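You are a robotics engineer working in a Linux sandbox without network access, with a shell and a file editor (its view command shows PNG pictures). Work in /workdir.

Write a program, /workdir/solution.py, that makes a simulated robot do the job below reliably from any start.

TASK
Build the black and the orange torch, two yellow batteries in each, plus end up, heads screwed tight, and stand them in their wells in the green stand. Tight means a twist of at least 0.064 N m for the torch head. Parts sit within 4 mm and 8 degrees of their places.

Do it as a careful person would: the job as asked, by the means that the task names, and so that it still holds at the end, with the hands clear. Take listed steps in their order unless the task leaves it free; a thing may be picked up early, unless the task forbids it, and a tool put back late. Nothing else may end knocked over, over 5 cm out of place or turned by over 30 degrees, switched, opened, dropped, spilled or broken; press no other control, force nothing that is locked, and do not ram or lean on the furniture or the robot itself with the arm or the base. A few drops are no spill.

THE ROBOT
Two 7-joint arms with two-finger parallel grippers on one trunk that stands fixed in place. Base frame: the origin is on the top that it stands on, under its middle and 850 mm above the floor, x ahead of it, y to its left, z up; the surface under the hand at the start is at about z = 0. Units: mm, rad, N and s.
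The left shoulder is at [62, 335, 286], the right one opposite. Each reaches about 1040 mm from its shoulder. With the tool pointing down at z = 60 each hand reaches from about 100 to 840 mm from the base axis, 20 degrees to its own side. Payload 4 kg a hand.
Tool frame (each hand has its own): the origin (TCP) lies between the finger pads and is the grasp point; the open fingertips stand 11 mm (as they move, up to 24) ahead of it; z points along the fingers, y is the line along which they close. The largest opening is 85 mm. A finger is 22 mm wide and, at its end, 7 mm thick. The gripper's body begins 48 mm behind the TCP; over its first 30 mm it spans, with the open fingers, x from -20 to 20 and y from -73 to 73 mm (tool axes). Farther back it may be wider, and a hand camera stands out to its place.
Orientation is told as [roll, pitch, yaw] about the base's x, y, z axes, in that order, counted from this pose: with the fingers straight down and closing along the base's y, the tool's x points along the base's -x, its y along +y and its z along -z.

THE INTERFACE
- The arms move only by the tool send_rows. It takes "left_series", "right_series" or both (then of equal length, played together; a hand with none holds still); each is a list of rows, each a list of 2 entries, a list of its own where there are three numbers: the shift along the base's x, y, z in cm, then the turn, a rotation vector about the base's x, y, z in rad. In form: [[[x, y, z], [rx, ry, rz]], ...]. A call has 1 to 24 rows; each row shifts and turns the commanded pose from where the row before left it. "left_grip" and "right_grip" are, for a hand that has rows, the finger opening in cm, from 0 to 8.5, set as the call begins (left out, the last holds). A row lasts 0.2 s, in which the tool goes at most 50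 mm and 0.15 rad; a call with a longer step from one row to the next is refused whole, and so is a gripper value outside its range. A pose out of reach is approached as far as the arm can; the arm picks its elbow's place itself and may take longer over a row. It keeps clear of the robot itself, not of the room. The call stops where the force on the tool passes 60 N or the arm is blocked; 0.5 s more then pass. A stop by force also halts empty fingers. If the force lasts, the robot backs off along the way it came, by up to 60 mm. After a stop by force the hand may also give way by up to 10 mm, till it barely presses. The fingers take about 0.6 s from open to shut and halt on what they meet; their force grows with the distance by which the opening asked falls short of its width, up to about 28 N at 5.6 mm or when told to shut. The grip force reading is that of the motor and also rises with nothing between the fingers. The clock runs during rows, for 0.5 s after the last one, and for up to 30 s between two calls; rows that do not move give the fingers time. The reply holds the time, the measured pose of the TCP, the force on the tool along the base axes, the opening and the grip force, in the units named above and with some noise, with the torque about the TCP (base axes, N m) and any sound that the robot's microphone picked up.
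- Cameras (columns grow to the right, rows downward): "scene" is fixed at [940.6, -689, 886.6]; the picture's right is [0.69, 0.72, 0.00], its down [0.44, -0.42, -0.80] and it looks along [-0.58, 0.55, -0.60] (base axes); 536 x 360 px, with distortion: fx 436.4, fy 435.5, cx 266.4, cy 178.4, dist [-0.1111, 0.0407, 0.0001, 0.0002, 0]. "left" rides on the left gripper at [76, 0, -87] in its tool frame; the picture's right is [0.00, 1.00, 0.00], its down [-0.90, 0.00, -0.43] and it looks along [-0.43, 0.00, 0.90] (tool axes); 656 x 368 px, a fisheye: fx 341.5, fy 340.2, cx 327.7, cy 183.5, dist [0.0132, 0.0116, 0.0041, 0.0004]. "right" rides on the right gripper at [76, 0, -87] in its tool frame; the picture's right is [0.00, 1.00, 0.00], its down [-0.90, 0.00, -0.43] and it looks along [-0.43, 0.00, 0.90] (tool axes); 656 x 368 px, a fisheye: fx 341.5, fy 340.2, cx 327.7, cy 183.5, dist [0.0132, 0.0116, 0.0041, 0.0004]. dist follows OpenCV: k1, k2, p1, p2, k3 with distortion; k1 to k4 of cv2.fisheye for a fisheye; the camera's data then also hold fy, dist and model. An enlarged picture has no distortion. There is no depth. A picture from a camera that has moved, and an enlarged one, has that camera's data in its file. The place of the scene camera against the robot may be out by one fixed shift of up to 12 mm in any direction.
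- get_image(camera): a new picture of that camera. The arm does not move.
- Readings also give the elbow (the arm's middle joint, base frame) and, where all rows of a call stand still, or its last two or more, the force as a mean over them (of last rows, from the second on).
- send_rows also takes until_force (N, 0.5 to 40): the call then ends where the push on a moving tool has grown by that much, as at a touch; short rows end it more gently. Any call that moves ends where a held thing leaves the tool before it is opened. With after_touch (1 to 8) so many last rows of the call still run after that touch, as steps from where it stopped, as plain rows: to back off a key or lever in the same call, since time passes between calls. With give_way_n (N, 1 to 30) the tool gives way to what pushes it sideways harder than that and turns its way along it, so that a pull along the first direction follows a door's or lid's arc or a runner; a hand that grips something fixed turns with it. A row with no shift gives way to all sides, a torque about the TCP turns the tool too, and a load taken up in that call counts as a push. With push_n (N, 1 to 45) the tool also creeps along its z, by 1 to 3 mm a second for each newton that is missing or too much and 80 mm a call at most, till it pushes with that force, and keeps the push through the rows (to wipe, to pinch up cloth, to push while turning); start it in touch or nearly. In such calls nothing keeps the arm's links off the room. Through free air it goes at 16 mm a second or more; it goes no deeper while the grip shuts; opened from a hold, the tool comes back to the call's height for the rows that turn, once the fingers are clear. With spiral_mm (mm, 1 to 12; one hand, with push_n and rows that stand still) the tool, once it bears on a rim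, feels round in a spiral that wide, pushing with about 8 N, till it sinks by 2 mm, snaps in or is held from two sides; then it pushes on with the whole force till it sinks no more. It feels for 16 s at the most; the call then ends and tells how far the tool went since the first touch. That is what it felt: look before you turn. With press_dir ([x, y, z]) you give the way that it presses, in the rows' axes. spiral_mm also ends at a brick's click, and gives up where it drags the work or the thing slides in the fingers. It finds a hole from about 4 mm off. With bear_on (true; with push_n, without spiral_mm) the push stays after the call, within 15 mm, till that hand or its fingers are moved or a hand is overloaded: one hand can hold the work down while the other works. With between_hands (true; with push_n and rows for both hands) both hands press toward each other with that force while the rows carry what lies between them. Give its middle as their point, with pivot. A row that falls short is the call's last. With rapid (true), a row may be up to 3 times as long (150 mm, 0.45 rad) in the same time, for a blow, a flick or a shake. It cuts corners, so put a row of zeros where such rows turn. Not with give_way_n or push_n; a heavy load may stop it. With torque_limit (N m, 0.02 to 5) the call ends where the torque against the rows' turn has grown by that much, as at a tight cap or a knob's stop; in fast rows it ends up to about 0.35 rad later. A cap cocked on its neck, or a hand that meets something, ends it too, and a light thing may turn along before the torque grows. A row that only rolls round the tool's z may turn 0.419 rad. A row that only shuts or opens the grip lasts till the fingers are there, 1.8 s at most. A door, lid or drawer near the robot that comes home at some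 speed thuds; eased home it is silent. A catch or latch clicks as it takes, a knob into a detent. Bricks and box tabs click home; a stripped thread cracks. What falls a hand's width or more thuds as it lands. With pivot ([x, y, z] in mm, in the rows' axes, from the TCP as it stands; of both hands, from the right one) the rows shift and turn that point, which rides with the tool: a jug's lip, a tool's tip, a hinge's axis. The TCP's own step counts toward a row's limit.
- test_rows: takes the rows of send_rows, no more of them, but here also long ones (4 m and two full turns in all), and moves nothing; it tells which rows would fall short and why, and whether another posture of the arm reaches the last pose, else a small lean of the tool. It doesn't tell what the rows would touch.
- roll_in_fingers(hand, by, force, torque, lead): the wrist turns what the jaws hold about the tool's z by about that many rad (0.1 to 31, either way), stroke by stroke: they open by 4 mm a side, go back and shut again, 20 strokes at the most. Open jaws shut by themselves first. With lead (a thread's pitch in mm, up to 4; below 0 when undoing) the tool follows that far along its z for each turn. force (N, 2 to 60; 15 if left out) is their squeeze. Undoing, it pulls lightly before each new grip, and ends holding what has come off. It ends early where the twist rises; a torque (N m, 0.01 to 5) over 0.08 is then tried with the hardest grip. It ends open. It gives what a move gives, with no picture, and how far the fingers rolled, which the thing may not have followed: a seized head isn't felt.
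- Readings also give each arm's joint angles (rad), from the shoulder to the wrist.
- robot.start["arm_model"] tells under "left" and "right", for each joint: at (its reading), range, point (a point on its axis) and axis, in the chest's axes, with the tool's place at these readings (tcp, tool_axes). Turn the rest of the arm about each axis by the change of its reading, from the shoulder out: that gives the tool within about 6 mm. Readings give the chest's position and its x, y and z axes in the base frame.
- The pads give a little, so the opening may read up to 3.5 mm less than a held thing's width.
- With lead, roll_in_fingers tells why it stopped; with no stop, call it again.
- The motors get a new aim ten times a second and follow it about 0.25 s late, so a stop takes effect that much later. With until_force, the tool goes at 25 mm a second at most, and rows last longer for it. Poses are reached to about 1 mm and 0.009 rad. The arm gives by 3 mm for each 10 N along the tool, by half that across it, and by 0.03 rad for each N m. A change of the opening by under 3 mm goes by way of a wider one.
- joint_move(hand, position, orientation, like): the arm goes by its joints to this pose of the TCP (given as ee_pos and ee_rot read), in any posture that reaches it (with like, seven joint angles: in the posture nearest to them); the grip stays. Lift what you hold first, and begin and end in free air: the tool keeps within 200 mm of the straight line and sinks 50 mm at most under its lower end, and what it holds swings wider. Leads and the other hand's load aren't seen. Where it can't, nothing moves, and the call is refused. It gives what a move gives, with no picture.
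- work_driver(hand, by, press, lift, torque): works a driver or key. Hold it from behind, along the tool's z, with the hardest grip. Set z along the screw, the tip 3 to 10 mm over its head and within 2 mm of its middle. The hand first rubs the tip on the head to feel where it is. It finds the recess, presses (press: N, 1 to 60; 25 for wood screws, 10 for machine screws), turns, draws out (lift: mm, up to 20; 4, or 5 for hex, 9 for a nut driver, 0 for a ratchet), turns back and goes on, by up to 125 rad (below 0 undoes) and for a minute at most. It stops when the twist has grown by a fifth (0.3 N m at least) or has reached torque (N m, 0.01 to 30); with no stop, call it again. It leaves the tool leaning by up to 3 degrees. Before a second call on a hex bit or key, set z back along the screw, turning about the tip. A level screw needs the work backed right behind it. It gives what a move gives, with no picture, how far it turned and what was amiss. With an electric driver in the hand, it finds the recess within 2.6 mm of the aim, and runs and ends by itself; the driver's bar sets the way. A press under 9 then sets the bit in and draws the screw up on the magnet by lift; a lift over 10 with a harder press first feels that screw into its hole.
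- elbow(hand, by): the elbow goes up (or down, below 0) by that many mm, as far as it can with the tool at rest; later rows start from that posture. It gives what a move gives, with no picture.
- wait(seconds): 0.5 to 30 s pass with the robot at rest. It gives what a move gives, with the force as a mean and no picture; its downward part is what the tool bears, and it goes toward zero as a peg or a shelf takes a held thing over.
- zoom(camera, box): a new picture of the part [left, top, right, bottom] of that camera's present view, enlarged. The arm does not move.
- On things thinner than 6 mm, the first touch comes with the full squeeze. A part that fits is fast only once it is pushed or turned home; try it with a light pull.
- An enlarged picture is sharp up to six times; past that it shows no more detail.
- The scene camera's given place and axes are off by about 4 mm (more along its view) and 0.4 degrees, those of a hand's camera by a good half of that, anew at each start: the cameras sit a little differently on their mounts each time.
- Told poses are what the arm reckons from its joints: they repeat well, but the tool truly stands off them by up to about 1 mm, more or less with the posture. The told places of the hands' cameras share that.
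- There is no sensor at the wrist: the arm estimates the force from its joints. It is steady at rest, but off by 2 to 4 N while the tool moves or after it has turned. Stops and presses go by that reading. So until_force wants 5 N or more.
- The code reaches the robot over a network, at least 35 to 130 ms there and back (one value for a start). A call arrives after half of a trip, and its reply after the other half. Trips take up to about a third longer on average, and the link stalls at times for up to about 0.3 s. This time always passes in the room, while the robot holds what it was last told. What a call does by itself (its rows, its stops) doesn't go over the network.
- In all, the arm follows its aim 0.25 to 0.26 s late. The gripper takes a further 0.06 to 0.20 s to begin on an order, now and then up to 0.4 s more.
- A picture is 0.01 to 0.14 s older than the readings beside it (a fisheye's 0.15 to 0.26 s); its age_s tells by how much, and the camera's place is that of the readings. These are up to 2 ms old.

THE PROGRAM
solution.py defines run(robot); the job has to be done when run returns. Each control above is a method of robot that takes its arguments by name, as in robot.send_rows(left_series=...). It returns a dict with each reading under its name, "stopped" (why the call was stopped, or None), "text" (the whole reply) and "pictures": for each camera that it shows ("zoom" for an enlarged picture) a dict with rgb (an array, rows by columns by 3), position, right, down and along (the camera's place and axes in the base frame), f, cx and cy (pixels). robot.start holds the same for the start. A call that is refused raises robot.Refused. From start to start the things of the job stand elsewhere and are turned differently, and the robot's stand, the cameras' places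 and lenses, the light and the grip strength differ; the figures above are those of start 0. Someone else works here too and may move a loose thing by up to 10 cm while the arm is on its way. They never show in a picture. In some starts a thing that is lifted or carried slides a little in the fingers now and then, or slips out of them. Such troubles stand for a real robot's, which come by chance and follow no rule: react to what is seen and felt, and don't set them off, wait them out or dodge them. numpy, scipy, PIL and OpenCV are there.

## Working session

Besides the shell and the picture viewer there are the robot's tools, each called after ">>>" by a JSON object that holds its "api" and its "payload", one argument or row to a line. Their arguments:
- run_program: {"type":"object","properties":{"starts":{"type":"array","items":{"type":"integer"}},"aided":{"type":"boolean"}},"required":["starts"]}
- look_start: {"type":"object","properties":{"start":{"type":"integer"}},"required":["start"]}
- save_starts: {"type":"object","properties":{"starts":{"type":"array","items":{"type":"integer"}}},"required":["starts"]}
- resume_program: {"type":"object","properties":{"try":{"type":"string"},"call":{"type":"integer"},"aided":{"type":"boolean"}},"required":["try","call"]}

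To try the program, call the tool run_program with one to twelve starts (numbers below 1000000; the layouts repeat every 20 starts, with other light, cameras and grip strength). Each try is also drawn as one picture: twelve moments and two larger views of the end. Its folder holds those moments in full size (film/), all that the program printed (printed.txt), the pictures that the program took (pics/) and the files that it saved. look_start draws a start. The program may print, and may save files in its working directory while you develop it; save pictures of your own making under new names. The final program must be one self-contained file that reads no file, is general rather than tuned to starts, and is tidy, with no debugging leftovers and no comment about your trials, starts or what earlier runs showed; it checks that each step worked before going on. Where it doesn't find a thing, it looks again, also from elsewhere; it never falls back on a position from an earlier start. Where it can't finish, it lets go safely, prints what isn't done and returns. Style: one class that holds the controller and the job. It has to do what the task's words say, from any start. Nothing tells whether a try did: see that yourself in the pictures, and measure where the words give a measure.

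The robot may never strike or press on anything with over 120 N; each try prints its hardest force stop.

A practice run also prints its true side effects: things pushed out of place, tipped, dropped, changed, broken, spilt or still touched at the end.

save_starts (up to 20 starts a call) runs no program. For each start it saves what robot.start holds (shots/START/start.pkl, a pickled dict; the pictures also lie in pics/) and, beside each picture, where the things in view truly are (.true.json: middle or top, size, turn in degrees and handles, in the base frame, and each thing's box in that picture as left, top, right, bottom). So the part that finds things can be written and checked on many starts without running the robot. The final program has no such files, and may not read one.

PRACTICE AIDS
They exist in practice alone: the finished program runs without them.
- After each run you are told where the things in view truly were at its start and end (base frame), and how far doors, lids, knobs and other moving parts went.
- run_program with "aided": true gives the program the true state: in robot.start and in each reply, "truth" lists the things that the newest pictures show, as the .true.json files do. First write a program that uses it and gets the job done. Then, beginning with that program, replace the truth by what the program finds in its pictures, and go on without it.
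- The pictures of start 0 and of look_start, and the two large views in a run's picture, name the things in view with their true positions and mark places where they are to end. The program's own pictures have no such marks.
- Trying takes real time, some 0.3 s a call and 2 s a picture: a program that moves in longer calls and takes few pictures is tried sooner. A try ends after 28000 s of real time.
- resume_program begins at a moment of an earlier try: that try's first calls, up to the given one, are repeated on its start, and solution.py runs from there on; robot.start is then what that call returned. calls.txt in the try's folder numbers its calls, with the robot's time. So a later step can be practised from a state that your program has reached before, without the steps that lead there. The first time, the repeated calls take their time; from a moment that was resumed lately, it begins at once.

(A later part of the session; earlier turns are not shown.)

```bash
cd /workdir; cat src/b_vision.py
```

```text
# Vision. A view is a picture with its camera's lens, place ('eye') and axes.

def project(view, points):
    """The pixels (..., 2) at which a view shows points."""
    x, y, z = np.moveaxis((points - view['eye']) @ view['axes'], -1, 0)
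    k = view.get('dist')
    if view.get('model') == 'fisheye':
        r = np.hypot(x, y) + 1e-9
        t = np.minimum(np.arctan2(r, z), 1.5)
        scale = t * (1 + k[0] * t ** 2 + k[1] * t ** 4 + k[2] * t ** 6 + k[3] * t ** 8) / r
    else:
        scale = 1 / np.maximum(z, 1.0)
        if k is not None:
            r2 = np.minimum((x * x + y * y) * scale ** 2, 2.0)
            scale = scale * (1 + k[0] * r2 + k[1] * r2 ** 2)
    return np.stack([view['cx'] + view['f'] * x * scale, view['cy'] + view.get('fy', view['f']) * y * scale], -1)


def pixels_per_mm(view, point):
    return view['f'] / norm(point - view['eye'])


def inside(view, pixels):
    rows, columns = view['rgb'].shape[:2]
    return np.all((pixels >= 2) & (pixels <= [columns - 3, rows - 3]), axis=-1)


def sample(image, pixels):
    """The image's values at pixels (n, m, 2)."""
    pixels = pixels.astype(np.float32)
    return cv2.remap(image, pixels[..., 0], pixels[..., 1], cv2.INTER_LINEAR, borderMode=cv2.BORDER_REPLICATE)


def sample_planes(planes, plane, pixels):
    """The values at pixels (n, m, 2), each of the n rows in its own colour plane."""
    values = np.empty(pixels.shape[:2], np.float32)
    for index in np.unique(plane):
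        values[plane == index] = sample(planes[index], pixels[plane == index])
    return values


def colour_planes(rgb):
    """Brightness, yellowness and orangeness of a picture."""
    red, green, blue = cv2.split(cv2.GaussianBlur(rgb.astype(np.float32), (0, 0), 1.0))
    return [0.5 * np.log((red + green + blue) / 3 + 12),
            (np.minimum(red, green) - blue) / (np.minimum(red, green) + blue + 30),
            (red - green) / (red + green + 30)]


def colour_map(view, height):
    """Where each colour shows on a level over the bench, on a 2 mm grid: the places, and a mask for each colour."""
    x, y = np.meshgrid(np.arange(-150.0, 800, 2), np.arange(-750.0, 800, 2), indexing='ij')
    places = np.dstack([x, y, np.full_like(x, height)])
    pixels = project(view, places)
    shown = inside(view, pixels)
    if not shown.any():
        return places, dict.fromkeys(('yellow', 'orange', 'green', 'black'), shown)
    rgb = sample(view['rgb'], pixels).astype(np.float32)
    bench = rgb[shown]
    white = np.median(bench[bench.min(axis=1) >= np.percentile(bench.min(axis=1), 70)], axis=0) + 1
    hue, saturation, value = cv2.split(cv2.cvtColor(rgb / white, cv2.COLOR_RGB2HSV))
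    vivid = shown & (saturation > 0.4) & (value > 0.15)
    return places, {'yellow': vivid & (hue > 33) & (hue < 58), 'orange': vivid & (hue > 8) & (hue <= 33),
                    'green': shown & (saturation > 0.22) & (value > 0.15) & (hue > 100) & (hue < 175),
                    'black': shown & (value < 0.45) & (saturation < 0.4)}


def behind(eye, points, spheres):
    """Which points are hidden from eye by any of the spheres."""
    sight, centres = (points - eye)[..., None, :], spheres[:, :3] - eye
    nearest = sight * np.clip(dot(sight, centres) / dot(sight, sight), 0, 1)[..., None]
    return np.any(norm(nearest - centres) < spheres[:, 3], axis=-1)


def hidden(view, points):
    """Which points the fingers of the camera's own hand, or the view's 'cover' of spheres, hide."""
    if 'tcp' not in view:
        return np.zeros(len(points), bool)
    half, tip = view['opening'] / 2, fingertip(view['opening'])
    eye, ends = (view['eye'] - view['tcp']) @ view['tool'], (points - view['tcp']) @ view['tool']
    lengths = np.minimum(np.linspace(50, 160, 40)[:, None], norm(ends - eye))
    x, y, z = np.moveaxis(eye + unit(ends - eye) * lengths[..., None], -1, 0)
    pad = (np.abs(x) < 12.5) & (np.abs(y) > half - 0.7) & (np.abs(y) < half + 15) & (z < tip + 1.5)
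    link = (np.abs(x) < 21) & (np.abs(y) > half - 8 * (z < tip - 52)) & (np.abs(y) < 75) & (z < tip - 38)
    return np.any(pad | link, axis=0) | behind(view['eye'], points, view.get('cover', np.zeros((0, 4))))


def contour(outline, top, axis, eye):
    """The points of an outline that face eye: places, tangents, outward directions, planes and signs."""
    toward = across(eye - top + 1e-6, axis)
    sideways = np.cross(axis, toward)
    distance, height = dot(eye - top, toward), dot(eye - top, axis)
    pieces = [(np.zeros((0, 3)),) * 3 + (np.zeros(0, int),) * 2]
    for kind, radius, level, plane, sign, *more in outline:
        flank = np.arccos(radius / max(distance, radius))
        facing = 1 if level > -15 else -1
        face_shows = facing * (height - level) > 0.25 * distance
        if kind == 'ring' and face_shows:
            first, last = 0.05, 2 * np.pi - 0.05
        elif kind in ('near', 'hint') and face_shows:
            first, last = -1.3, 1.3
        elif kind == 'end' and facing * (height - level) > 0:
            first, last = flank + 0.2, 2 * np.pi - flank - 0.2
        elif kind in ('end', 'band', 'side') and flank > 0.6:
            first, last = 0.15 - flank, flank - 0.15
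        else:
            continue
        if kind == 'side':
            count = int(min((level - more[0]) * distance / np.hypot(distance, height), 40))
            angles, levels = np.repeat([-flank, flank], count), np.tile(np.linspace(level, more[0], count), 2)
        else:
            angles = np.linspace(first, last, int((last - first) * max(radius, 6) / 1.3))
            levels = np.full(len(angles), level)
        radial = np.outer(np.cos(angles), toward) + np.outer(np.sin(angles), sideways)
        if kind == 'ring' and more:
            depth, mouth = more
            sight = radius * radial + (distance * toward - radius * radial) * depth / abs(height - level)
            radial, levels = radial[norm(sight) < mouth], levels[norm(sight) < mouth]
        tangent = 0 * radial + axis if kind == 'side' else np.cross(axis, radial)
        out = {'band': 0 * radial - axis, 'end': radial + facing * axis}.get(kind, radial)
        pieces.append((top + np.outer(levels, axis) + radius * radial, tangent, out,
                       np.full(len(out), plane), np.full(len(out), sign)))
    return [np.concatenate(column) for column in zip(*pieces)]


def contour_in(view, outline, top, axis):
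    """The contour's points that a view shows, with their pixels, pixel normals, planes and signs."""
    points, tangent, out, plane, sign = contour(outline, top, axis, view['eye'])
    pixels = project(view, points)
    normal = unit(project(view, points + 0.1 * tangent) - pixels)[:, ::-1] * [1, -1]
    normal *= np.sign(dot(normal, project(view, points + 0.1 * out) - pixels))[:, None]
    shown = inside(view, pixels) & ~hidden(view, points)
    return points[shown], pixels[shown], normal[shown], plane[shown], sign[shown]


def match(view, outline, guesses, blur):
    """Tries guesses (top, axis, shifts) of an outline's place. Returns the best one's score, top and axis.

    Each point counts for it where it lies on an edge that is blur (mm) wide, and against it where not.
    """
    width = max(1.0, blur * pixels_per_mm(view, guesses[0][0]))
    planes = {row[3]: cv2.GaussianBlur(view['planes'][row[3]], (0, 0), 0.7 * width) for row in outline}
    best = -np.inf, guesses[0][0], guesses[0][1]
    for top, axis, shifts in guesses:
        points, _, normal, plane, sign = contour_in(view, outline, top, axis)
        if len(points) < 20:
            continue
        pixels, step = project(view, points[:, None] + shifts), width * normal[:, None]
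        slope = sample_planes(planes, plane, pixels + step) - sample_planes(planes, plane, pixels - step)
        slope = np.where(sign[:, None] == 0, np.abs(slope), slope * sign[:, None])
        scores = np.sum(np.tanh(slope / 0.15) - 0.3, axis=0)
        if scores.max() > best[0]:
            best = scores.max(), top + shifts[np.argmax(scores)], axis
    return best


def edge_points(view, outline, top, axis, reach):
    """The strongest edge within reach (mm) of each contour point: points, normals, edge pixels, strengths."""
    points, pixels, normal, plane, sign = contour_in(view, [row for row in outline if row[0] != 'hint'], top, axis)
    width = max(3.0, reach * pixels_per_mm(view, top))
    steps = np.arange(-width - 1.5, width + 1.51, 0.5)
    values = sample_planes(view['planes'], plane, pixels[:, None] + steps[None, :, None] * normal[:, None])
    slope = values[:, 6:] - values[:, :-6]
    slope = np.where(sign[:, None] == 0, np.abs(slope), slope * sign[:, None])
    best = np.argmax(slope * (1 - 0.4 * (steps[3:-3] / width) ** 2), axis=1)
    return points, normal, pixels + steps[3:-3][best][:, None] * normal, slope[np.arange(len(points)), best]


def remounted(view, error):
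    """The view with its camera shifted (mm) and turned (rad) in the tool frame."""
    tool = view['tool']
    return dict(view, eye=view['eye'] + tool @ error[:3], axes=turn(tool @ error[3:]) @ view['axes'])


MOUNT_SPREAD = np.array([3.0, 2.5, 4.5, 0.004, 0.004, 0.004])


@dataclass
class Fit:
    """Where an outline was found, the share of it that lies on edges, and so many points in all."""
    top: np.ndarray
    axis: np.ndarray
    share: float
    count: int
    mount: np.ndarray

    @property
    def score(self):
        return (self.share - 0.55) * self.count


def fit(views, outline, top, axis, shifts, turns, mount=False, reaches=(1.5, 0.8, 0.5)):
    """Fits an outline to the edges in views, from top and axis.

    The three shifts (mm) and two turns (rotation vectors) tell by about how much it may be off.
    With mount, the camera's error of mounting is fitted too.
    """
    def unpack(x):
        seen = [remounted(view, x[5:] * MOUNT_SPREAD) for view in views] if mount else views
        return top + x[:3] @ shifts, turn(x[3:5] @ turns), seen

    def misses(x, matches):
        centre, rotation, seen = unpack(x)
        return np.concatenate([dot(project(view, centre + local @ rotation.T) - found, normal) / scale
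                               for view, (local, normal, found, scale) in zip(seen, matches)])

    def cost(x, matches, spread):
        miss = misses(x, matches) / spread
        return np.concatenate([0.3 * np.sign(miss) * np.sqrt(np.log1p(miss ** 2)), x])

    x = np.zeros(11 if mount else 5)
    for reach in reaches:
        centre, rotation, seen = unpack(x)
        matches, count = [], 0
        for view in seen:
            points, normal, found, strength = edge_points(view, outline, centre, rotation @ axis, reach)
            good = strength > 0.025
            count += len(points)
            matches.append(((points[good] - centre) @ rotation, normal[good], found[good], pixels_per_mm(view, centre)))
        x = least_squares(cost, x, args=(matches, 0.3 * reach), x_scale='jac', max_nfev=25).x
    centre, rotation, _ = unpack(x)
    tolerance = max(0.4, norm(views[0]['eye'] - centre) / 600)
    share = np.sum(np.abs(misses(x, matches)) < tolerance) / max(count, 40)
    return Fit(centre, rotation @ axis, share, count, x[5:] * MOUNT_SPREAD if mount else np.zeros(6))


def fit_standing(view, outline, top, axis, span, doubt=0.2):
    """Finds an outline of known level and axis within span (mm) of where it is expected.

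    doubt tells by about how much its level may seem to be off.
    """
    plane, sight, start = square_to(axis), unit(top - view['eye']), top
    for reach, step in ((span, 1.2), (2.0, 0.5)):
        start = match(view, outline, [(start, axis, grid(*(reach * plane), step=step))], step)[1]
    found = fit([view], outline, start, axis, np.vstack([20 * plane, doubt * sight]), 0.002 * plane)
    sight = found.top - view['eye']
    return replace(found, top=found.top + sight * dot(top - found.top, axis) / dot(sight, axis))


def fit_lying(view, outline, top, axis, length, span, sweep):
    """Finds the outline of a lying part within span (mm) and sweep (rad) of where it is expected."""
    for reach, arc, step in ((span, sweep, 1.5), (3.0, 5 / length, 0.7)):
        middle, shifts = top - axis * length / 2, grid([reach, 0, 0], [0, reach, 0], step=step)
        axes = turn(grid(arc * UP, step=3 * step / length)) @ axis
        _, top, axis = match(view, outline, [(middle + a * length / 2, a, shifts) for a in axes], step)
    return fit([view], outline, top, axis, np.diag([20, 20, 0.7]), np.array([0.3 * UP, 0.02 * np.cross(UP, axis)]))


def fit_mount(views, tops, outline, axis):
    """How a hand's camera is off on its mount, from views in which an outline of known level seemed to be at tops.

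    Returns the outline's fit, with that error.
    """
    def misses(x):
        seen = [(project(remounted(view, x[3:] * MOUNT_SPREAD), tops[0] + x[:3]) - project(view, top))
                / (0.2 * pixels_per_mm(view, top)) for view, top in zip(views, tops)]
        return np.concatenate(seen + [x[3:], [x[:3] @ axis / 0.3]])

    x = least_squares(misses, np.zeros(9), loss='soft_l1', f_scale=2).x
    plane, error = square_to(axis), x[3:] * MOUNT_SPREAD
    found = fit([remounted(view, error) for view in views], outline, tops[0] + x[:3], axis,
                np.vstack([20 * plane, 0.3 * axis]), 0.005 * plane, mount=True, reaches=(2.0, 1.2, 0.8, 0.5))
    return replace(found, mount=error + found.mount)


def find_tab(view, barrel):
    """The direction of the brass tab on a barrel's rim, which lies over its switch; None if it does not show."""
    if dot(unit(view['eye'] - barrel.top), barrel.axis) < 0.25:
        return None
    directions = around(barrel.axis, 360)
    points = barrel.top + np.array([14.3, 14.8, 15.3])[:, None, None] * directions
    plane = view['planes'][LIGHT] if barrel.colour == 'black' else -view['planes'][ORANGE]
    arcs = (np.arange(360)[:, None] + np.arange(-16, 17)) % 360
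    values = sample(plane, project(view, points)).min(axis=0)[arcs]
    heights = np.minimum(np.mean(values[:, 9:14] - values[:, :5], axis=1), np.mean(values[:, -14:-9] - values[:, -5:], axis=1))
    heights[hidden(view, points[0])[arcs].mean(axis=1) > 0.2] = 0
    peak = np.argmax(heights)
    if heights[peak] < 0.05:
        return None
    profile = values[peak] - np.linspace(values[peak, :3].mean(), values[peak, -3:].mean(), 33)
    return unit(np.clip(profile / np.median(profile[10:-10]) - 0.3, 0, 0.4) @ directions[arcs[peak]])


# The things of the job

@dataclass(eq=False)
class Part:
    """A round part, told by the middle of its top face and the direction from its foot to its top.

    top is None while its place is not known; it is then sought from `near` on. key is the direction of a
    barrel's switch, sunk how deep the part sits in something, turned how far a head has been screwed on, and
    missed where a close look did not show the part. vain_axes are the tool's axes in grasps that came to nothing.
    """
    colour: str
    kind: str
    top: np.ndarray = None
    axis: np.ndarray = field(default_factory=UP.copy)
    key: np.ndarray = None
    sunk: float = 0.0
    turned: float = 0.0
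    near: np.ndarray = None
    missed: list = field(default_factory=list)
    vain_axes: list = field(default_factory=list)

    def __str__(self):
        return f'{self.colour} {self.kind}'

    @property
    def radius(self):
        return SIZES[self.kind][0]

    @property
    def length(self):
        return SIZES[self.kind][1]

    @property
    def by_ends(self):
        """Whether this part, told in the tool frame, has its ends toward the fingers."""
        return abs(self.axis[1]) > 0.7

    @property
    def widths(self):
        """The least and the greatest width of this part, told in the tool frame, between the fingers."""
        if self.by_ends:
            return self.length, self.length
        return 2 * SIZES['barrel' if self.kind == 'torch' else self.kind][0], 2 * self.radius

    @property
    def middle(self):
        return self.top - self.axis * self.length / 2

    @property
    def foot(self):
        return self.top - self.axis * self.length

    @property
    def lying(self):
        return abs(self.axis[2]) < 0.7

    @property
    def outline(self):
        """What shows of the part: of one that sits in something, only its top."""
        shown = {'barrel': 'rim'}.get(self.kind, 'lens') if self.sunk else self.kind
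        return OUTLINES[f'{self.colour} {shown}']

    @property
    def reversed(self):
        return replace(self, top=self.foot, axis=-self.axis)

    def lose(self, near=None):
        self.near, self.top, self.sunk, self.turned = self.middle if near is None else near, None, 0.0, 0.0

    def spheres(self):
        first, last = self.radius * 0.7, self.length - self.radius * 0.7
        levels = np.linspace(first, max(first, last), int(1.5 * self.length / self.radius) + 1)
        return np.column_stack([self.top - np.outer(levels, self.axis), np.full(len(levels), self.radius * 1.1)])

    def carried(self, position, axes):
        """This part, which is told in the tool frame, in the base frame."""
        return replace(self, top=position + axes @ self.top, axis=axes @ self.axis,
                       key=None if self.key is None else axes @ self.key)

    def gripped(self, position, axes):
        """This part in the frame of a tool at this pose."""
        return self.carried(-axes.T @ position, axes.T)

    def tool_poses(self, top, axis, keys):
        """Tool poses that bring this part, told in the tool frame, to top and axis, turned toward each of keys."""
        key = square_to(self.axis)[0] if self.key is None else self.key
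        axes = frame(axis, keys) @ frame(self.axis, key).T
        return top - axes @ self.top, axes


@dataclass
class Seat:
    """Where a part is to go: a mouth with its outline (None for the bare bench), and how deep the foot goes in.

    In a firm seat the part comes to bear; in another it is let go as far down as the fingers can take it.
    key is the direction in which a barrel's switch has to point.
    """
    outline: str
    top: np.ndarray
    axis: np.ndarray
    depth: float
    firm: bool
    key: np.ndarray = None


@dataclass
class Grasp:
    """A tool pose about a part and the way out from it. From a direct one the part goes straight to its seat."""
    hand: str
    position: np.ndarray
    axes: np.ndarray
    way_out: np.ndarray
    opening: float
    direct: bool


class Trouble(Exception):
    """A step did not work."""


class Missing(Trouble):
    """A part is nowhere to be seen."""
```

```bash
cd /workdir; cat src/d_find.py
```

```text
    # Finding things

    def find_stand(self):
        """Finds the green stand and from it the bench's furniture. The hands keep high and near the robot."""
        for x in (290.0, 220.0, 150.0):
            for hand in HANDS:
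                self.move(hand, self.position(hand) * [0, 1, 1] + [x, 0, 0])
            for camera in ('right', 'left', 'scene'):
                wells = self.spot_wells(camera)
                if wells is not None:
                    return self.lay_out(*wells)
        raise Trouble('the green stand is not to be seen')

    def spot_wells(self, camera):
        """The middles of the orange and the black well, or None if this camera does not show them."""
        places, masks = colour_map(self.picture(camera), WELL_TOP)
        radius = 2 * np.hypot(*np.mgrid[-20:21, -20:21])
        ring, disc = (np.abs(radius - 23.5) < 4).astype(float), (radius < 40).astype(float)
        rings = (cv2.filter2D(masks['orange'].astype(float), -1, 2 * ring / ring.sum() - 2 * disc / disc.sum())
                 + cv2.filter2D(masks['green'].astype(float), -1, disc / disc.sum()))
        peak = np.unravel_index(np.argmax(rings), rings.shape)
        directions = around(UP, 90)
        cells = np.array(peak)[::-1] + np.linspace(15, 60, 30)[:, None, None] * directions[:, 1::-1]
        toward = directions[np.argmax(np.convolve(np.tile(sample(masks['green'].astype(np.float32), cells).sum(axis=0), 3),
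                                                  np.hanning(15), 'same')[90:180])]
        guesses = places[peak] + np.outer([0, WELL_SPACING], toward)
        view = self.close_up(camera, guesses, 50)
        orange, black = (fit_standing(view, OUTLINES[name], guess, UP, 20, doubt=4)
                         for name, guess in zip(('orange well', 'black well'), guesses))
        if min(orange.share, black.share) < 0.5 or abs(norm(black.top - orange.top) - WELL_SPACING) > 4:
            return None
        return orange.top, black.top

    def lay_out(self, orange, black):
        """Places the bench's furniture from its two wells."""
        origin, yaw = (orange + black) * [0.5, 0.5, 0], angle_about(UP, np.array([0.0, 1.0, 0.0]), black - orange)
        axes = turn(yaw * UP)
        boxes = FURNITURE + [0, 0, 0, 0, yaw, 0, 0, 0]
        boxes[:, :2] = origin[:2] + boxes[:, :2] @ axes[:2, :2].T
        self.boxes = np.vstack([MAST, boxes])
        self.wells = {colour: Seat(colour + ' well', top, UP, WELL_DEPTH, True)
                      for colour, top in (('orange', orange), ('black', black))}
        self.tube = Seat('tube', origin + axes @ TUBE_MOUTH, axes @ unit(TUBE_AXIS), 122 - FINGER_REACH - 4, False)
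        self.nest = origin + axes @ NEST

    def calibrate(self, hand, name, top, axis):
        """Works out how the hand's camera sits, from views all round an outline of known level.

        Returns the outline's fit and the views.
        """
        outline, views, tops = OUTLINES[name], [], []
        self.park(OTHER[hand])
        way = 1 if self.present_roll(hand) < 0 else -1
        for roll, height in ((-2.3, 120), (-1.9, 50), (-0.5, 50), (0.9, 50), (1.3, 120)):
            rises, rolls = (values.ravel() for values in np.meshgrid(np.arange(0.0, 100, 20), [0, -0.25, 0.25]))
            positions = top + np.outer(height + rises, axis)
            axes = self.rolled(hand, positions, 0 * positions - axis, way * roll + rolls)
            clear = self.room(hand, positions, axes, self.opening(hand)) > 12
            if clear.any():
                self.go(hand, positions, axes, np.where(clear, rises / 20 + 2 * np.abs(rolls), np.inf))
                view = self.close_up(hand, top, 36)
                found = fit_standing(view, outline, top, axis, 16, doubt=5)
                if found.share > 0.4:
                    views.append(view)
                    tops.append(top := found.top)
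        found = fit_mount(views, tops, outline, axis) if len(views) >= 3 else None
        if found is None or found.share < 0.5:
            raise Trouble(f'the {name} is not to be seen')
        self.camera[hand] = remounted(dict(self.camera[hand], tool=np.eye(3)), found.mount)
        return found, [remounted(view, found.mount) for view in views]

    def support(self, point):
        """The level of the bench, or of the furniture, under a point."""
        level = self.boxes[(beside_boxes(point, self.boxes) < 0) & (self.boxes[:, 6] == 0), 7].max(initial=0)
        return level if level > 20 else 0.0

    def lookouts(self, near):
        """Yields cameras in turn, each from another place: first those that show a point, then all over the bench."""
        yield from (hand for hand in HANDS if hand not in self.parked)
        middle = self.wells['black'].top * [0, 0.5, 0]
        spots = [middle + [x, y, 0] for x in (170, 450) for y in (-60, 220)]
        looks = [(spot, 0 if spot[0] < 300 else 2) for spot in spots] + [(spot, side) for side in (1, 3) for spot in spots]
        if near is not None:
            looks = [(near * [1, 1, 0], side) for side in (2, 0, 1, 3)] + looks
        for spot, side in looks:
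            bearings = side * np.pi / 2 + np.array([0, -0.4, 0.4])
            directions = unit(np.column_stack([np.cos(bearings), np.sin(bearings), np.full(3, 1.7)]))
            try:
                yield self.vantage(spot, directions, 440)
            except Trouble:
                continue

    def search(self, wanted):
        """Looks from one place after another until the parts are found."""
        refused, near = [], wanted[0].near
        for camera in self.lookouts(near):
            view = self.picture(camera)
            places, masks = colour_map(view, 25.0)
            for colour in sorted({part.colour for part in wanted}):
                missing = [part for part in wanted if part.colour == colour]
                if colour == 'black' and near is not None and inside(view, project(view, near * [1, 1, 0])):
                    self.recognise(camera, near * [1, 1, 0] + 45 * UP, missing, 110)
                tries = 0
                for spot in self.patches(places, masks[colour], near, 420 if colour == 'black' else np.inf):
                    missing = [part for part in missing if part.top is None]
                    if not missing or tries == 8:
                        break
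                    if not self.explained(view, spot, colour) and sum(norm(spot - other) < 20 for other in refused) < 2:
                        tries += 1
                        if not self.recognise(camera, spot, missing, 16):
                            refused.append(spot)
            wanted = [part for part in wanted if part.top is None]
            if not wanted:
                return
        raise Missing('not to be found: ' + ', '.join(map(str, wanted)))

    @staticmethod
    def patches(places, mask, near, radius):
        """The middles of the patches in a mask that lie within a radius of near, the likeliest first."""
        cover = cv2.GaussianBlur(mask.astype(np.float32), (0, 0), 3.0)
        rank = np.where(cover > 0.45, cv2.GaussianBlur(cover, (0, 0), 3.0), -np.inf)
        if near is not None:
            away = norm(aside(places - near, UP))
            rank = np.where(away < radius, rank - away / 1500, -np.inf)
        for _ in range(150):
            peak = np.unravel_index(np.argmax(rank), rank.shape)
            if not np.isfinite(rank[peak]):
                return
            yield places[peak]
            rank[max(peak[0] - 13, 0):peak[0] + 14, max(peak[1] - 13, 0):peak[1] + 14] = -np.inf

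    def explained(self, view, spot, colour):
        """Whether what shows at a spot is a known part, the furniture or the robot."""
        rises = np.arange(0.0, 430, 6)
        sight = spot + np.outer((rises + 4 - spot[2]) / (view['eye'][2] - spot[2]), view['eye'] - spot)
        boxes = self.boxes if colour == 'black' else self.boxes[len(MAST):]
        boxes = boxes[boxes[:, 7] > (20 if colour == 'black' else 38)]
        known = [spheres + [0, 0, 0, 5] for spheres in self.loose_spheres()]
        return (box_distances(sight, boxes).min() < 3 or hidden(view, spot[None])[0]
                or bool(known) and behind(view['eye'], sight[0], np.concatenate(known)))

    def recognise(self, camera, spot, candidates, span):
        """Looks closely at a spot and gives its place to the one of the candidate parts that is there, if any."""
        view = self.close_up(camera, spot, span + 0.7 * max(part.length for part in candidates) + 15)
        ray = (view['eye'] - spot) / (view['eye'] - spot)[2]
        kinds = {part.kind: part for part in candidates if part.top is None}.values()
        floors = sorted({0.0, 36.0 * (self.support(spot + 25 * ray) > 0 or span > 50)})
        others = [other.middle for other in self.parts if other.top is not None and not self.holder(other)]
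        results = []
        for axes, enough in (([UP], 0.74), ([-UP], 0.8), (around(UP, 48), 1.0)):
            for part in kinds:
                for floor in floors:
                    found = self.try_poses(view, part, spot, ray, floor, axes, span)
                    middle = found.top - found.axis * part.length / 2
                    if (found.share > 0.62 and abs(self.support(middle) - floor) < 5
                            and all(norm(other - middle) > 20 for other in others)
                            and sum(norm(place - middle) < 20 for place in part.missed) < 2):
                        results.append((found, part))
            if any(found.share > enough and found.count > 80 for found, _ in results):
                break
        if results:
            found, part = max(results, key=lambda result: result[0].score)
            part.top, part.axis, part.key = found.top, found.axis, None
        return bool(results)

    @staticmethod
    def try_poses(view, part, spot, ray, floor, axes, span):
        """The best fit of a part that rests on a floor, along one of these axes, where the ray through spot meets it."""
        outline, lying, guesses = OUTLINES[str(part)], len(axes) > 1, []
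        level = floor + (min(part.radius, 19.0) if part.kind == 'torch' else part.radius) if lying else floor + part.length / 2
        for axis in axes:
            smear = (axis - ray * axis[2]) * part.length / 2 + [1e-3, 0, 0]
            shifts = grid(unit(smear) * max(norm(smear), span), span * np.cross(UP, unit(smear)), step=2.2)
            guesses.append((spot + ray * (level - spot[2]) + axis * part.length / 2, axis, shifts))
        if lying and span > 50:
            guesses = guesses[::4]
        _, top, axis = match(view, outline, guesses, 2.2)
        if lying:
            return fit_lying(view, outline, top, axis, part.length, 5, 0.15)
        return fit_standing(view, outline, top, axis, 5, doubt=3)

    def examine(self, hand, part):
        """Measures a part anew from close by; it is lost if it is not about where it was.

        Where an end faces the camera, this also tells which end it is.
        """
        view = self.close_up(hand, [part.top] if part.sunk else [part.top, part.foot], part.radius + 18)
        sight = view['eye'] - part.middle
        end_shows = abs(sight @ part.axis) - part.length / 2 > 0.4 * norm(aside(sight, part.axis))
        fits = [fit_lying(view, part.outline, pose.top, pose.axis, part.length, 14, 0.25) if part.lying
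                else replace(fit_standing(view, part.outline, pose.top, pose.axis, 7 if part.sunk else 16), axis=pose.axis)
                for pose in ([part, part.reversed] if end_shows and not part.sunk else [part])]
        found = max(fits, key=lambda found: found.score)
        if found.share > 0.5:
            part.top, part.axis = found.top, found.axis
            part.key = find_tab(view, part) if part.kind == 'barrel' and not part.lying else None
        elif not (part.sunk and self.confirm(part)):
            part.missed.append(part.middle)
            part.lose()
            raise Trouble(f'the {part} is not where it was')

    def examine_end(self, part):
        """Examines a lying part from beyond one of its ends."""
        side = np.cross(UP, part.axis)
        directions = unit([end * part.axis + off * side + UP for end in (-1, 1) for off in (0, -0.4, 0.4)])
        self.examine(self.vantage(part.middle, directions, 170 + 0.8 * part.length), part)

    def confirm(self, part):
        """Looks, from up to three sides, whether a part that should sit in something does so."""
        directions = unit(part.axis + 0.45 * around(part.axis, 12))
        for _ in range(3):
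            view = self.close_up(self.vantage(part.top, directions, 180), part.top, part.radius + 14)
            found = fit_standing(view, part.outline, part.top, part.axis, 7)
            if found.share > 0.55 and norm(found.top - part.top) < 4.5:
                part.top = found.top
                return True
            directions = directions[angle(directions, view['eye'] - part.top) > 0.5]
        return False

    def sits(self, part, seat, depth):
        """Whether the part is seen to sit in a seat, that deep."""
        dropped_at = part.near if part.top is None else None
        part.top, part.axis, part.sunk = seat.top + (part.length - depth) * seat.axis, seat.axis, depth
        if not self.confirm(part):
            part.lose(dropped_at)
        return part.top is not None

    def count_batteries(self, barrel):
        """Looks down the bore: the higher the topmost battery's bright cap, the more of the bore it fills."""
        hand = self.vantage(barrel.top, barrel.axis[None], 170)
        view = self.close_up(hand, barrel.top, 26)
        found = fit_standing(view, barrel.outline, barrel.top, barrel.axis, 8)
        if found.share < 0.4:
            raise Trouble(f'the {barrel} is not to be seen')
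        barrel.top = found.top
        directions, radii = around(barrel.axis, 48), np.arange(0.25, 14, 0.5)
        white = np.median(sample(view['rgb'], project(view, (barrel.top - 14 * barrel.axis + 19.5 * directions)[None]))[..., 1:])
        bore = sample(view['rgb'], project(view, barrel.top + radii[:, None, None] * directions))[..., 1:].mean(axis=-1)
        filled = np.average(np.mean(bore > 0.55 * white, axis=1), weights=radii)
        return int(filled > 0.27) + int(filled > 0.66)

    def gauge(self, hand):
        """Measures how the part now sits in the hand. Returns whether that could be seen."""
        part, pivot, closing = self.load(hand), self.position(hand), self.axes(hand)[:, 1]
        view = self.close_up(hand, [part.top, part.foot], part.radius + 12)
        outline, side = OUTLINES[str(part)], np.cross(closing, part.axis)
        turns = np.array([0.03 * closing, 0.01 * side])
        found = fit([view], outline, part.top, part.axis, np.array([side, 0.5 * closing, 4 * part.axis]), turns,
                    reaches=(3.0, 1.5, 0.8, 0.5))
        if found.share < 0.7:
            shifts = grid(9 * side, 20 * part.axis, step=1.0)
            sag = angle_about(closing, part.axis, UP) * self.by_top(hand)
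            pivoted = np.arange(min(sag, 0) - 0.45, max(sag, 0) + 0.45, 2 / part.length)
            guesses = [(pivot + rotation @ (part.top - pivot), rotation @ part.axis, shifts)
                       for rotation in turn(np.outer(pivoted, closing))]
            _, top, axis = match(view, outline, guesses, 1.0)
            slid = fit([view], outline, top, axis, np.array([4 * side, 0.5 * closing, 4 * axis]), 2 * turns)
            found = slid if slid.share > max(found.share + 0.1, 0.72) else found
        if found.share < 0.4:
            return False
        part.top, part.axis = found.top, found.axis
        key = find_tab(view, part) if part.kind == 'barrel' else None
        if key is not None:
            part.key = unit(key + part.key) if part.key is not None and angle(key, part.key) < 0.07 else key
        self.hold[hand] = part.gripped(pivot, self.axes(hand))
        return True
```

```bash
cd /workdir; cat src/c_control.py
```

```text
class TorchBuilder:
    """The controller of both arms, and the job."""

    def __init__(self, robot):
        self.robot = robot
        self.state = robot.start
        self.held = dict.fromkeys(HANDS)        # the part in each hand
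        self.hold = dict.fromkeys(HANDS)        # and how it sits there, in the tool frame
        self.taken_by = {}                      # the grasp by which it was picked up
        self.parked = set()
        self.parts = []
        self.random = np.random.default_rng(0)
        self.boxes = MAST
        self.wells, self.tube, self.nest = {}, None, None
        self.shoulder, self.roll_sign, self.camera = {}, {}, {}
        for hand in HANDS:
            model = robot.start['arm_model'][hand]
            joints, tcp = np.array(model['point']), np.array(model['tcp'])
            self.shoulder[hand] = joints[0] * [1, 1, 0] + robot.start['chest position']
            self.links = norm(np.array([joints[3] - joints[1], joints[5] - joints[3], tcp - joints[5]]))
            self.roll_sign[hand] = np.sign(np.dot(model['axis'][6], tcp - joints[5]))
            view, tool = self.make_view('scene', robot.start['pictures'][hand]), self.axes(hand)
            self.camera[hand] = dict(view, eye=(view['eye'] - self.position(hand)) @ tool, axes=tool.T @ view['axes'])
        self.camera['scene'] = self.make_view('scene', robot.start['pictures']['scene'])

    # Readings

    def call(self, control, **arguments):
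        try:
            reply = getattr(self.robot, control)(**arguments)
        except self.robot.Refused as refusal:
            raise Trouble(f'{control} was refused: {refusal}') from None
        self.state = {**self.state, **reply}
        return reply

    def position(self, hand):
        return np.array(self.state[hand + '_ee_pos'], float)

    def axes(self, hand):
        return Rotation.from_euler('xyz', self.state[hand + '_ee_rot']).as_matrix() @ TOOL_DOWN

    def opening(self, hand):
        return self.state[hand + '_grip_width']

    def load(self, hand):
        """The part in the hand, where it now is."""
        return self.hold[hand].carried(self.position(hand), self.axes(hand))

    def by_top(self, hand):
        hold = self.hold[hand]
        return norm(hold.top) < norm(hold.foot) and not hold.by_ends

    def holder(self, part):
        return next((hand for hand in HANDS if self.held[hand] is part), None)

    # Pictures

    def lens_at(self, hand, position, axes):
        """What the hand's camera would be at this pose of the tool, on which it rides."""
        mount = self.camera[hand]
        return dict(mount, tcp=position, tool=axes, opening=self.opening(hand), eye=position + axes @ mount['eye'],
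                    axes=axes @ mount['axes'])

    def lens(self, camera):
        return self.lens_at(camera, self.position(camera), self.axes(camera)) if camera in HANDS else self.camera[camera]

    def make_view(self, camera, picture):
        view = dict(picture, planes=colour_planes(picture['rgb']))
        if camera in HANDS:
            lens = self.lens(camera)
            return dict(view, **{name: lens[name] for name in ('tcp', 'tool', 'opening', 'eye', 'axes')})
        axes = Rotation.from_matrix(np.column_stack([picture[k] for k in ('right', 'down', 'along')])).as_matrix()
        return dict(view, eye=np.array(picture['position'], float), axes=axes)

    def picture(self, camera):
        return self.make_view(camera, self.call('get_image', camera=camera)['pictures'][camera])

    def close_up(self, camera, points, margin):
        """An enlarged picture of what lies within margin (mm) of the points."""
        lens, points = self.lens(camera), np.reshape(points, (-1, 3))
        size = np.array(lens['rgb'].shape[1::-1])
        pixels, spare = project(lens, points), margin * pixels_per_mm(lens, points)[:, None]
        low, high = np.clip([(pixels - spare).min(axis=0), (pixels + spare).max(axis=0)], 0, size)
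        half = np.clip(max(high - low) / 2, size[0] / 12, size[1] / 2 - 1)
        middle = np.clip((low + high) / 2, half, size - half - 1)
        box = [int(v) for v in (*(middle - half), *(middle + half))]
        return self.make_view(camera, self.call('zoom', camera=camera, box=box)['pictures']['zoom'])

    # Reach and clearance

    def posture(self, hand, position, along):
        """Elbow, wrist and forearm direction, elbow up, for TCP positions and tool directions."""
        upper, fore, tool = self.links
        wrist = position - tool * along
        span = wrist - self.shoulder[hand]
        length = norm(span)[..., None]
        ahead = (upper ** 2 - fore ** 2 + length ** 2) / (2 * length)
        rise = np.sqrt(np.maximum(upper ** 2 - ahead ** 2, 0))
        elbow = self.shoulder[hand] + ahead * unit(span) + rise * across(UP, unit(span))
        return elbow, wrist, unit(wrist - elbow)

    def roll(self, hand, position, axes):
        """The angle of the last joint at this pose; it is zero where the camera faces away from the arm."""
        along = axes[..., 2]
        return angle_about(along, self.posture(hand, position, along)[2], axes[..., 0])

    def present_roll(self, hand):
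        roll = self.roll(hand, self.position(hand), self.axes(hand))
        joint = self.roll_sign[hand] * self.state[hand + '_joint angles'][6]
        return roll + 2 * np.pi * np.round((joint - roll) / (2 * np.pi))

    def rolled(self, hand, position, along, roll):
        """The tool's axes for a direction and an angle of the last joint."""
        zero = across(self.posture(hand, position, along)[2], along)
        roll = np.asarray(roll)[..., None]
        return frame(along, np.cos(roll) * zero + np.sin(roll) * np.cross(along, zero))

    def planned_joints(self, hand):
        """The joint angles with which the arm would have its elbow up at the present pose."""
        position, along, sign = self.position(hand), self.axes(hand)[:, 2], self.roll_sign[hand]
        elbow, wrist, fore = self.posture(hand, position, along)
        upper, out = unit(elbow - self.shoulder[hand]), across(wrist - self.shoulder[hand], UP)
        twist = angle_about(fore, np.cross(upper, fore), np.cross(fore, along))
        return np.array([-sign * np.arctan2(out[1], out[0]), np.arctan2(upper @ out, upper[2]), 0, angle(upper, fore),
                         sign * twist, angle(fore, along), sign * self.present_roll(hand)])

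    def reach_margin(self, hand, position, axes):
        """How far (roughly in mm) the poses are from the limits of the shoulder, the elbow and the wrist."""
        along = axes[..., 2]
        elbow, wrist, fore = self.posture(hand, position, along)
        span = wrist - self.shoulder[hand]
        length, bend = norm(span), angle(fore, along)
        twist = angle(np.cross(elbow - self.shoulder[hand], fore), np.cross(fore, along))
        return np.min([length - 252, self.links[0] + self.links[1] - 18 - length, 200 * (1.98 - bend),
                       200 * (bend - 0.3), 200 * (1.9 - twist), norm(span[..., :2]) - 110,
                       200 * (2.4 - np.abs(np.arctan2(span[..., 1], span[..., 0])))], axis=0)

    def in_reach(self, hand, position, axes, margin=4.0):
        return (self.reach_margin(hand, position, axes) > margin) & (np.abs(self.roll(hand, position, axes)) < ROLL_LIMIT)

    def arm_spheres(self, hand, position, axes, opening, elbow=None):
        """Spheres (..., n, 4) that cover the hand and, as the last ones, the arm's links at these poses."""
        planned, wrist, _ = self.posture(hand, position, axes[..., 2])
        joints = np.stack(np.broadcast_arrays(wrist, planned if elbow is None else elbow, self.shoulder[hand]), axis=-2)
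        centres = ARM[:, :3] @ joints
        links = np.concatenate([centres, np.broadcast_to(ARM[:, 3:], centres.shape[:-1] + (1,))], axis=-1)
        return np.concatenate([placed(hand_spheres(opening), position, axes), links], axis=-2)

    def loose_spheres(self, ignore=()):
        return [part.spheres() for part in self.parts
                if part.top is not None and part not in ignore and not self.holder(part)]

    def clearance(self, hand, position, axes, opening, ignore=(), load=None, other_arm=False):
        """The least gap from the arm, and from a load (a part in the tool frame), to all else."""
        spheres = self.arm_spheres(hand, position, axes, opening)
        gap = box_gaps(spheres[..., :-len(ARM), :], MOUNTS)
        if load:
            spheres = np.concatenate([spheres, placed(load.spheres(), position, axes)], axis=-2)
        gap = np.min([gap, box_gaps(spheres, self.boxes), (spheres[..., 2] - spheres[..., 3]).min(axis=-1)], axis=0)
        things = self.loose_spheres(ignore)
        if other_arm:
            other = OTHER[hand]
            arm = self.arm_spheres(other, self.position(other), self.axes(other), self.opening(other),
                                   np.array(self.state[other + '_elbow']))
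            things.append(arm + [0, 0, 0, 15])
        return np.minimum(gap, sphere_gaps(spheres, np.concatenate(things))) if things else gap

    def room(self, hand, positions, axes, opening, ignore=(), load=None):
        """The clearance at each of the poses; -inf where one is out of reach."""
        gaps, able = np.full(len(positions), -np.inf), self.in_reach(hand, positions, axes)
        if able.any():
            gaps[able] = self.clearance(hand, positions[able], axes[able], opening, ignore, load)
        return gaps

    def strain(self, hand, positions, axes):
        """A cost for poses near the limits of the arm's reach."""
        return (3 * np.maximum(0, 1 - self.reach_margin(hand, positions, axes) / 40)
                + 2 * np.maximum(0, np.abs(self.roll(hand, positions, axes)) - 2.2))

    def effort(self, hand, positions, axes):
        """A cost of getting to these poses, by which to choose between otherwise equal ones."""
        return (self.strain(hand, positions, axes) + norm(positions - self.position(hand)) / 600 + 1.0 * (hand in self.parked)
                + 0.2 * np.abs(self.roll(hand, positions, axes) - self.present_roll(hand)))

    # Moves

    def play(self, hand, positions, axes, **options):
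        """Sends the rows that lead through these poses. Returns why the robot stopped, or None."""
        self.parked.discard(hand)
        positions = np.vstack([self.position(hand), positions])
        axes = np.concatenate([self.axes(hand)[None], axes])
        turns = Rotation.from_matrix(axes[1:] @ np.swapaxes(axes[:-1], 1, 2)).as_rotvec()
        rows = np.stack([np.diff(positions, axis=0) / 10, turns], axis=1).tolist()
        for first in range(0, len(rows), 24):
            stopped = self.call('send_rows', **{hand + '_series': rows[first:first + 24]}, **options)['stopped']
            self.check_hold(hand)
            if stopped:
                return stopped
        return None

    def line(self, hand, position, axes=None, step=30.0, **options):
        """Moves straight to a pose. Returns why the robot stopped, or None."""
        start, begin = self.position(hand), self.axes(hand)
        rotation = np.zeros(3) if axes is None else Rotation.from_matrix(axes @ begin.T).as_rotvec()
        count = int(max(norm(position - start) / step, norm(rotation) / 0.12)) + 1
        shares = np.arange(1, count + 1)[:, None] / count
        return self.play(hand, start + shares * (position - start), turn(shares * rotation) @ begin, **options)

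    def move(self, hand, position, axes=None, step=30.0):
        """Moves straight to a pose, which nothing should hinder."""
        stopped = self.line(hand, position, axes, step)
        if stopped:
            raise Trouble(f'the {hand} arm was stopped: {stopped}')

    def shift(self, hand, by, step=30.0):
        self.move(hand, self.position(hand) + by, step=step)

    def settle(self, hand, position, axes, along):
        """Moves straight to a pose and works off what is left of the error across a direction."""
        self.move(hand, position, axes)
        for _ in range(2):
            miss = aside(position - self.position(hand), along)
            if norm(miss) < 0.45 and angle(self.axes(hand)[:, 2], axes[:, 2]) < 0.007:
                break
            self.move(hand, self.position(hand) + 0.7 * miss, axes)

    def grip(self, hand, opening):
        if abs(opening - self.opening(hand)) > 2:
            self.call('send_rows', **{hand + '_series': [STILL], hand + '_grip': min(opening, 85.0) / 10})

    def release(self, hand, extra=16.0):
        hold, self.held[hand], self.hold[hand] = self.hold[hand], None, None
        self.grip(hand, hold.widths[1] + extra)

    def check_hold(self, hand):
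        """Raises if what the hand held has left it."""
        part = self.held[hand]
        if part and (self.opening(hand) < min(self.hold[hand].widths[0], 33) - 7 or 'left the tool' in str(self.state['stopped'])):
            middle = self.load(hand).middle
            if part.top is None or norm(aside(middle - part.middle, part.axis)) > 15:
                part.lose(middle)
            self.held[hand] = self.hold[hand] = None
            self.call('wait', seconds=2)
            raise Trouble(f'the {part} slipped from the {hand} hand')

    def course(self, hand, corners, along, roll):
        """Poses close together along the corners; the tool turns on the way between the second and the last but one."""
        begin, first = self.axes(hand), self.present_roll(hand)
        legs = norm(np.diff(corners, axis=0))
        tilt = unit(np.cross(begin[:, 2], along)) * angle(begin[:, 2], along)
        turning = abs(roll - first) + norm(tilt)
        middle = legs[1:-1] + 1e-6
        costs = np.concatenate([legs[:1], middle * max(1, 200 * turning / middle.sum()), legs[-1:]]) + 1e-6
        marks = np.concatenate([[0], np.cumsum(costs)])
        at = np.concatenate([np.linspace(a, b, int((b - a) / 18) + 2)[1:] for a, b in zip(marks, marks[1:])])
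        positions = np.column_stack([np.interp(at, marks, corners[:, k]) for k in range(3)])
        shares = np.interp(at, marks[[1, -2]], [0, 1])
        return positions, self.rolled(hand, positions, turn(np.outer(shares, tilt)) @ begin[:, 2],
                                      first + shares * (roll - first))

    def passage(self, hand, position, axes):
        """A test of which poses on the way to this one are in reach and leave a gap; near its ends less will do."""
        def gaps(*poses):
            return self.clearance(hand, *poses, self.opening(hand), load=self.hold[hand], other_arm=True)

        ends = np.array([self.position(hand), position]), np.array([self.axes(hand), axes])
        end_gaps, end_margins = gaps(*ends), self.reach_margin(hand, *ends)

        def passable(positions, turned, gap):
            away = norm(positions[:, None] - ends[0])
            good = self.reach_margin(hand, positions, turned) >= (end_margins - 5 + 0.1 * away).min(axis=1, initial=0)
            least_gap = (end_gaps - 1.5 + 0.12 * np.maximum(away - 60, 0)).min(axis=1, initial=gap)
            return good & (gaps(positions, turned) >= least_gap)

        return passable

    def route(self, hand, position, axes):
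        """The shortest of some plain ways to a pose that is in reach and clear all along, or None."""
        start, roll, passable = self.position(hand), self.roll(hand, position, axes), self.passage(hand, position, axes)
        ways = []
        for lift in (0, 35, 70, 110, 160, 220, 290, 370):
            level = min(start[2], position[2]) + lift
            ends = [np.append(p[:2], max(p[2], level)) for p in (start, position)]
            height = max(ends[0][2], ends[1][2])
            detours = [[]] + [[[x, y, height]] for x in (180, 270, 360)
                              for y in (start[1], position[1], (start[1] + position[1]) / 2, 0.0)]
            detours += [[[x, start[1], height], [x, position[1], height]] for x in (200, 290, 370)]
            ways += [np.array([start, ends[0], *detour, ends[1], position]) for detour in detours]
        ways.sort(key=lambda way: norm(np.diff(way, axis=0)).sum() + 40 * len(way))
        courses = (self.course(hand, way, axes[:, 2], roll) + (gap,) for gap in (25, 12) for way in ways)
        return next((course[:2] for course in courses if passable(*course).all()), None)

    def winding_route(self, hand, position, axes):
        """A way to a pose, found by growing random branches from both its ends until two meet; or None.

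        A state on it is the position, and the tool's direction and roll scaled to lengths.
        """
        passable, scale = self.passage(hand, position, axes), 200

        def poses(states):
            return states[:, :3], self.rolled(hand, states[:, :3], unit(states[:, 3:6]), states[:, 6] / scale)

        def stretch(first, last):
            states = np.linspace(first, last, int(norm(last - first) / 14) + 2)[1:]
            good = (norm(states[:, 3:6]) > 0.75 * scale) & passable(*poses(states), 15)
            return states[:np.argmin(np.append(good, False))], good.all()

        def grow(tree, target):
            branch = min(tree, key=lambda branch: norm(branch[-1] - target))
            states, whole = stretch(branch[-1], target)
            if len(states):
                tree.append(branch + [states[-1 if whole else len(states) * 2 // 3]])
            return whole

        trees = ([[np.r_[self.position(hand), scale * self.axes(hand)[:, 2], scale * self.present_roll(hand)]]],
                 [[np.r_[position, scale * axes[:, 2], scale * self.roll(hand, position, axes)]]])
        for count in range(800):
            tree, other = trees[count % 2], trees[1 - count % 2]
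            target = self.random.uniform([130, -450, 150, -1, -1, -1, -ROLL_LIMIT], [480, 450, 450, 1, 1, 0, ROLL_LIMIT])
            target = np.r_[target[:3], scale * unit(target[3:6]), scale * target[6]]
            if count % 8 < 4:
                target = tree[-1][-1] + (target - tree[-1][-1]) * 0.3 * (self.random.random(7) < 0.4) + np.r_[60 * UP, np.zeros(4)]
            grow(tree, target)
            if grow(other, tree[-1][-1]):
                corners, way = trees[0][-1] + trees[1][-1][-2::-1], []
                while len(corners) > 1:
                    far = next((k for k in range(len(corners) - 1, 1, -1) if stretch(corners[0], corners[k])[1]), 1)
                    way.append(np.linspace(corners[0], corners[far], int(norm(corners[far] - corners[0]) / 14) + 2)[1:])
                    corners = corners[far:]
                return poses(np.concatenate(way))
        return None

    def sway(self, hand, joints):
        """The tool's poses while the joints go to these angles, at which it stands as it does now."""
        model, shares = self.robot.start['arm_model'][hand], np.linspace(0, 1, 15)[:, None]
        angles = (1 - shares) * self.state[hand + '_joint angles'] + shares * joints - model['at']
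        positions, axes = np.array(model['tcp']), np.eye(3)
        for joint in reversed(range(7)):
            point, rotation = model['point'][joint], turn(np.outer(angles[:, joint], model['axis'][joint]))
            positions, axes = point + dot(rotation, (positions - point)[..., None, :]), rotation @ axes
        positions += self.position(hand) - (1 - shares) * positions[0] - shares * positions[-1]
        return positions, axes @ axes[0].T @ self.axes(hand)

    def straighten(self, hand):
        """Brings the elbow up again where it has drifted aside, if the tool has room to sway as it does so."""
        position, axes, joints = self.position(hand), self.axes(hand), self.planned_joints(hand)
        if np.abs(joints - self.state[hand + '_joint angles']).max() < 0.35 or not self.in_reach(hand, position, axes, 0):
            return
        way = self.sway(hand, joints)
        gaps = self.clearance(hand, *way, self.opening(hand), load=self.hold[hand], other_arm=True)
        if gaps.min() > 8 + 0.3 * norm(way[0] - position).max():
            try:
                self.call('joint_move', hand=hand, position=position.tolist(), like=joints.tolist(),
                          orientation=Rotation.from_matrix(axes @ TOOL_DOWN).as_euler('xyz').tolist())
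            except Trouble as trouble:
                print(trouble)
            self.check_hold(hand)

    def follow(self, hand, positions, axes):
        """Plays a course of close poses in rows of a safe length, as far as the arm keeps to it."""
        positions = np.vstack([self.position(hand), positions])
        turns = Rotation.from_matrix(np.concatenate([self.axes(hand)[None], axes]))
        steps = np.maximum(norm(np.diff(positions, axis=0)) / (32 if self.held[hand] else 44),
                           (turns[1:] * turns[:-1].inv()).magnitude() / 0.135) + 1e-6
        marks = np.concatenate([[0], np.cumsum(steps)])
        count = int(marks[-1] + 1) + 1
        weights = np.minimum(1, (np.minimum(np.arange(count), np.arange(count)[::-1]) + 1) / 2)
        at = np.minimum(np.cumsum(weights) / weights.sum(), 1) * marks[-1]
        self.straighten(hand)
        for stretch in np.array_split(at, count // 11 + 1):
            places = np.column_stack([np.interp(stretch, marks, positions[:, k]) for k in range(3)])
            stopped = self.play(hand, places, Slerp(marks, turns)(stretch).as_matrix())
            if stopped:
                raise Trouble(f'the {hand} arm was stopped: {stopped}')
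            self.straighten(hand)
            if norm(places[-1] - self.position(hand)) > 6:
                return

    def go(self, hand, positions, axes, costs=None):
        """Takes the hand by a clear way to a pose, or to the cheapest of several that it can get to."""
        positions, axes = np.reshape(positions, (-1, 3)), np.reshape(axes, (-1, 3, 3))
        costs = np.zeros(1) if costs is None else costs
        goals = np.argsort(costs)[:min(5, np.isfinite(costs).sum())]
        for index, planner in [(index, self.route) for index in goals] + [(index, self.winding_route) for index in goals[:2]]:
            for _ in range(3):
                way = planner(hand, positions[index], axes[index])
                if way is None:
                    break
                self.follow(hand, *way)
                turned = Rotation.from_matrix(axes[index] @ self.axes(hand).T).magnitude()
                if norm(positions[index] - self.position(hand)) < 4 and turned < 0.03:
                    return index
        raise Trouble(f'no clear way for the {hand} arm')

    def park(self, hand):
        """Takes a hand out of the other's way, to its own side."""
        if hand not in self.parked:
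            places = np.array([[x, SIDE[hand] * 580, z] for x in (280.0, 350.0) for z in (300.0, 360.0)])
            along = np.tile(-UP, (len(places), 1))
            axes = self.rolled(hand, places, along, np.full(len(places), np.clip(self.present_roll(hand), -2, 2)))
            self.go(hand, places, axes, np.arange(len(places)))
            self.parked.add(hand)

    def vantage(self, point, directions, distance, hands=HANDS):
        """Takes a camera to look at a point from one of these directions. Returns its hand."""
        options = []
        for hand in (hand for hand in hands if not self.held[hand]):
            sights = [[-np.sin(off), 0, np.cos(off)] for off in (0.05, 0.25, 0.5)]
            axes = np.concatenate([frame(-direction, around(direction, 16)) @ frame(sight, [1, 0, 0]).T
                                   for direction in directions for sight in sights])
            eyes = point + distance * np.repeat(directions, 16 * len(sights), axis=0)
            positions = eyes - axes @ self.camera[hand]['eye']
            costs = self.effort(hand, positions, axes) + 2 * angle(axes[:, :, 2], -UP)
            best = np.argsort(np.where(self.in_reach(hand, positions, axes), costs, np.inf))[:150]
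            positions, axes, costs = positions[best], axes[best], costs[best]
            costs[self.room(hand, positions, axes, self.opening(hand)) < 15] = np.inf
            options.append((costs.min(), hand, positions, axes, costs))
        _, hand, *poses = min(options, key=lambda option: option[0])
        if not np.isfinite(poses[2]).any():
            raise Trouble('no hand can look from there')
        self.park(OTHER[hand])
        self.go(hand, *poses)
        return hand

    def hover(self, hand, position, axes, outline, top, axis):
        """Goes to the pose, or a little to one side of it, so that the camera shows most of an outline."""
        sideways = across(axes[:, 0] - axes[:, 2] * 0.7, UP)
        offsets = np.array([0.0, -25, 25, -50, 50, -75, -100])
        positions, all_axes = position + np.outer(offsets, sideways), np.tile(axes, (len(offsets), 1, 1))
        costs = np.abs(offsets) / 400
        for index, place in enumerate(positions):
            lens = self.lens_at(hand, place, axes)
            if self.hold[hand]:
                lens['cover'] = self.hold[hand].carried(place, axes).spheres()
            whole = len(contour(outline, top, axis, lens['eye'])[0])
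            costs[index] -= 1.5 * len(contour_in(lens, outline, top, axis)[0]) / max(whole, 100)
            costs[index] += 2 * max(0, 0.4 - angle(lens['eye'] - top, axis)) * any(row[0] == 'side' for row in outline)
        gaps = self.room(hand, positions, all_axes, self.opening(hand), load=self.hold[hand])
        costs[(gaps < 12) & (offsets != 0)] = np.inf
        self.go(hand, positions, all_axes, costs)
```

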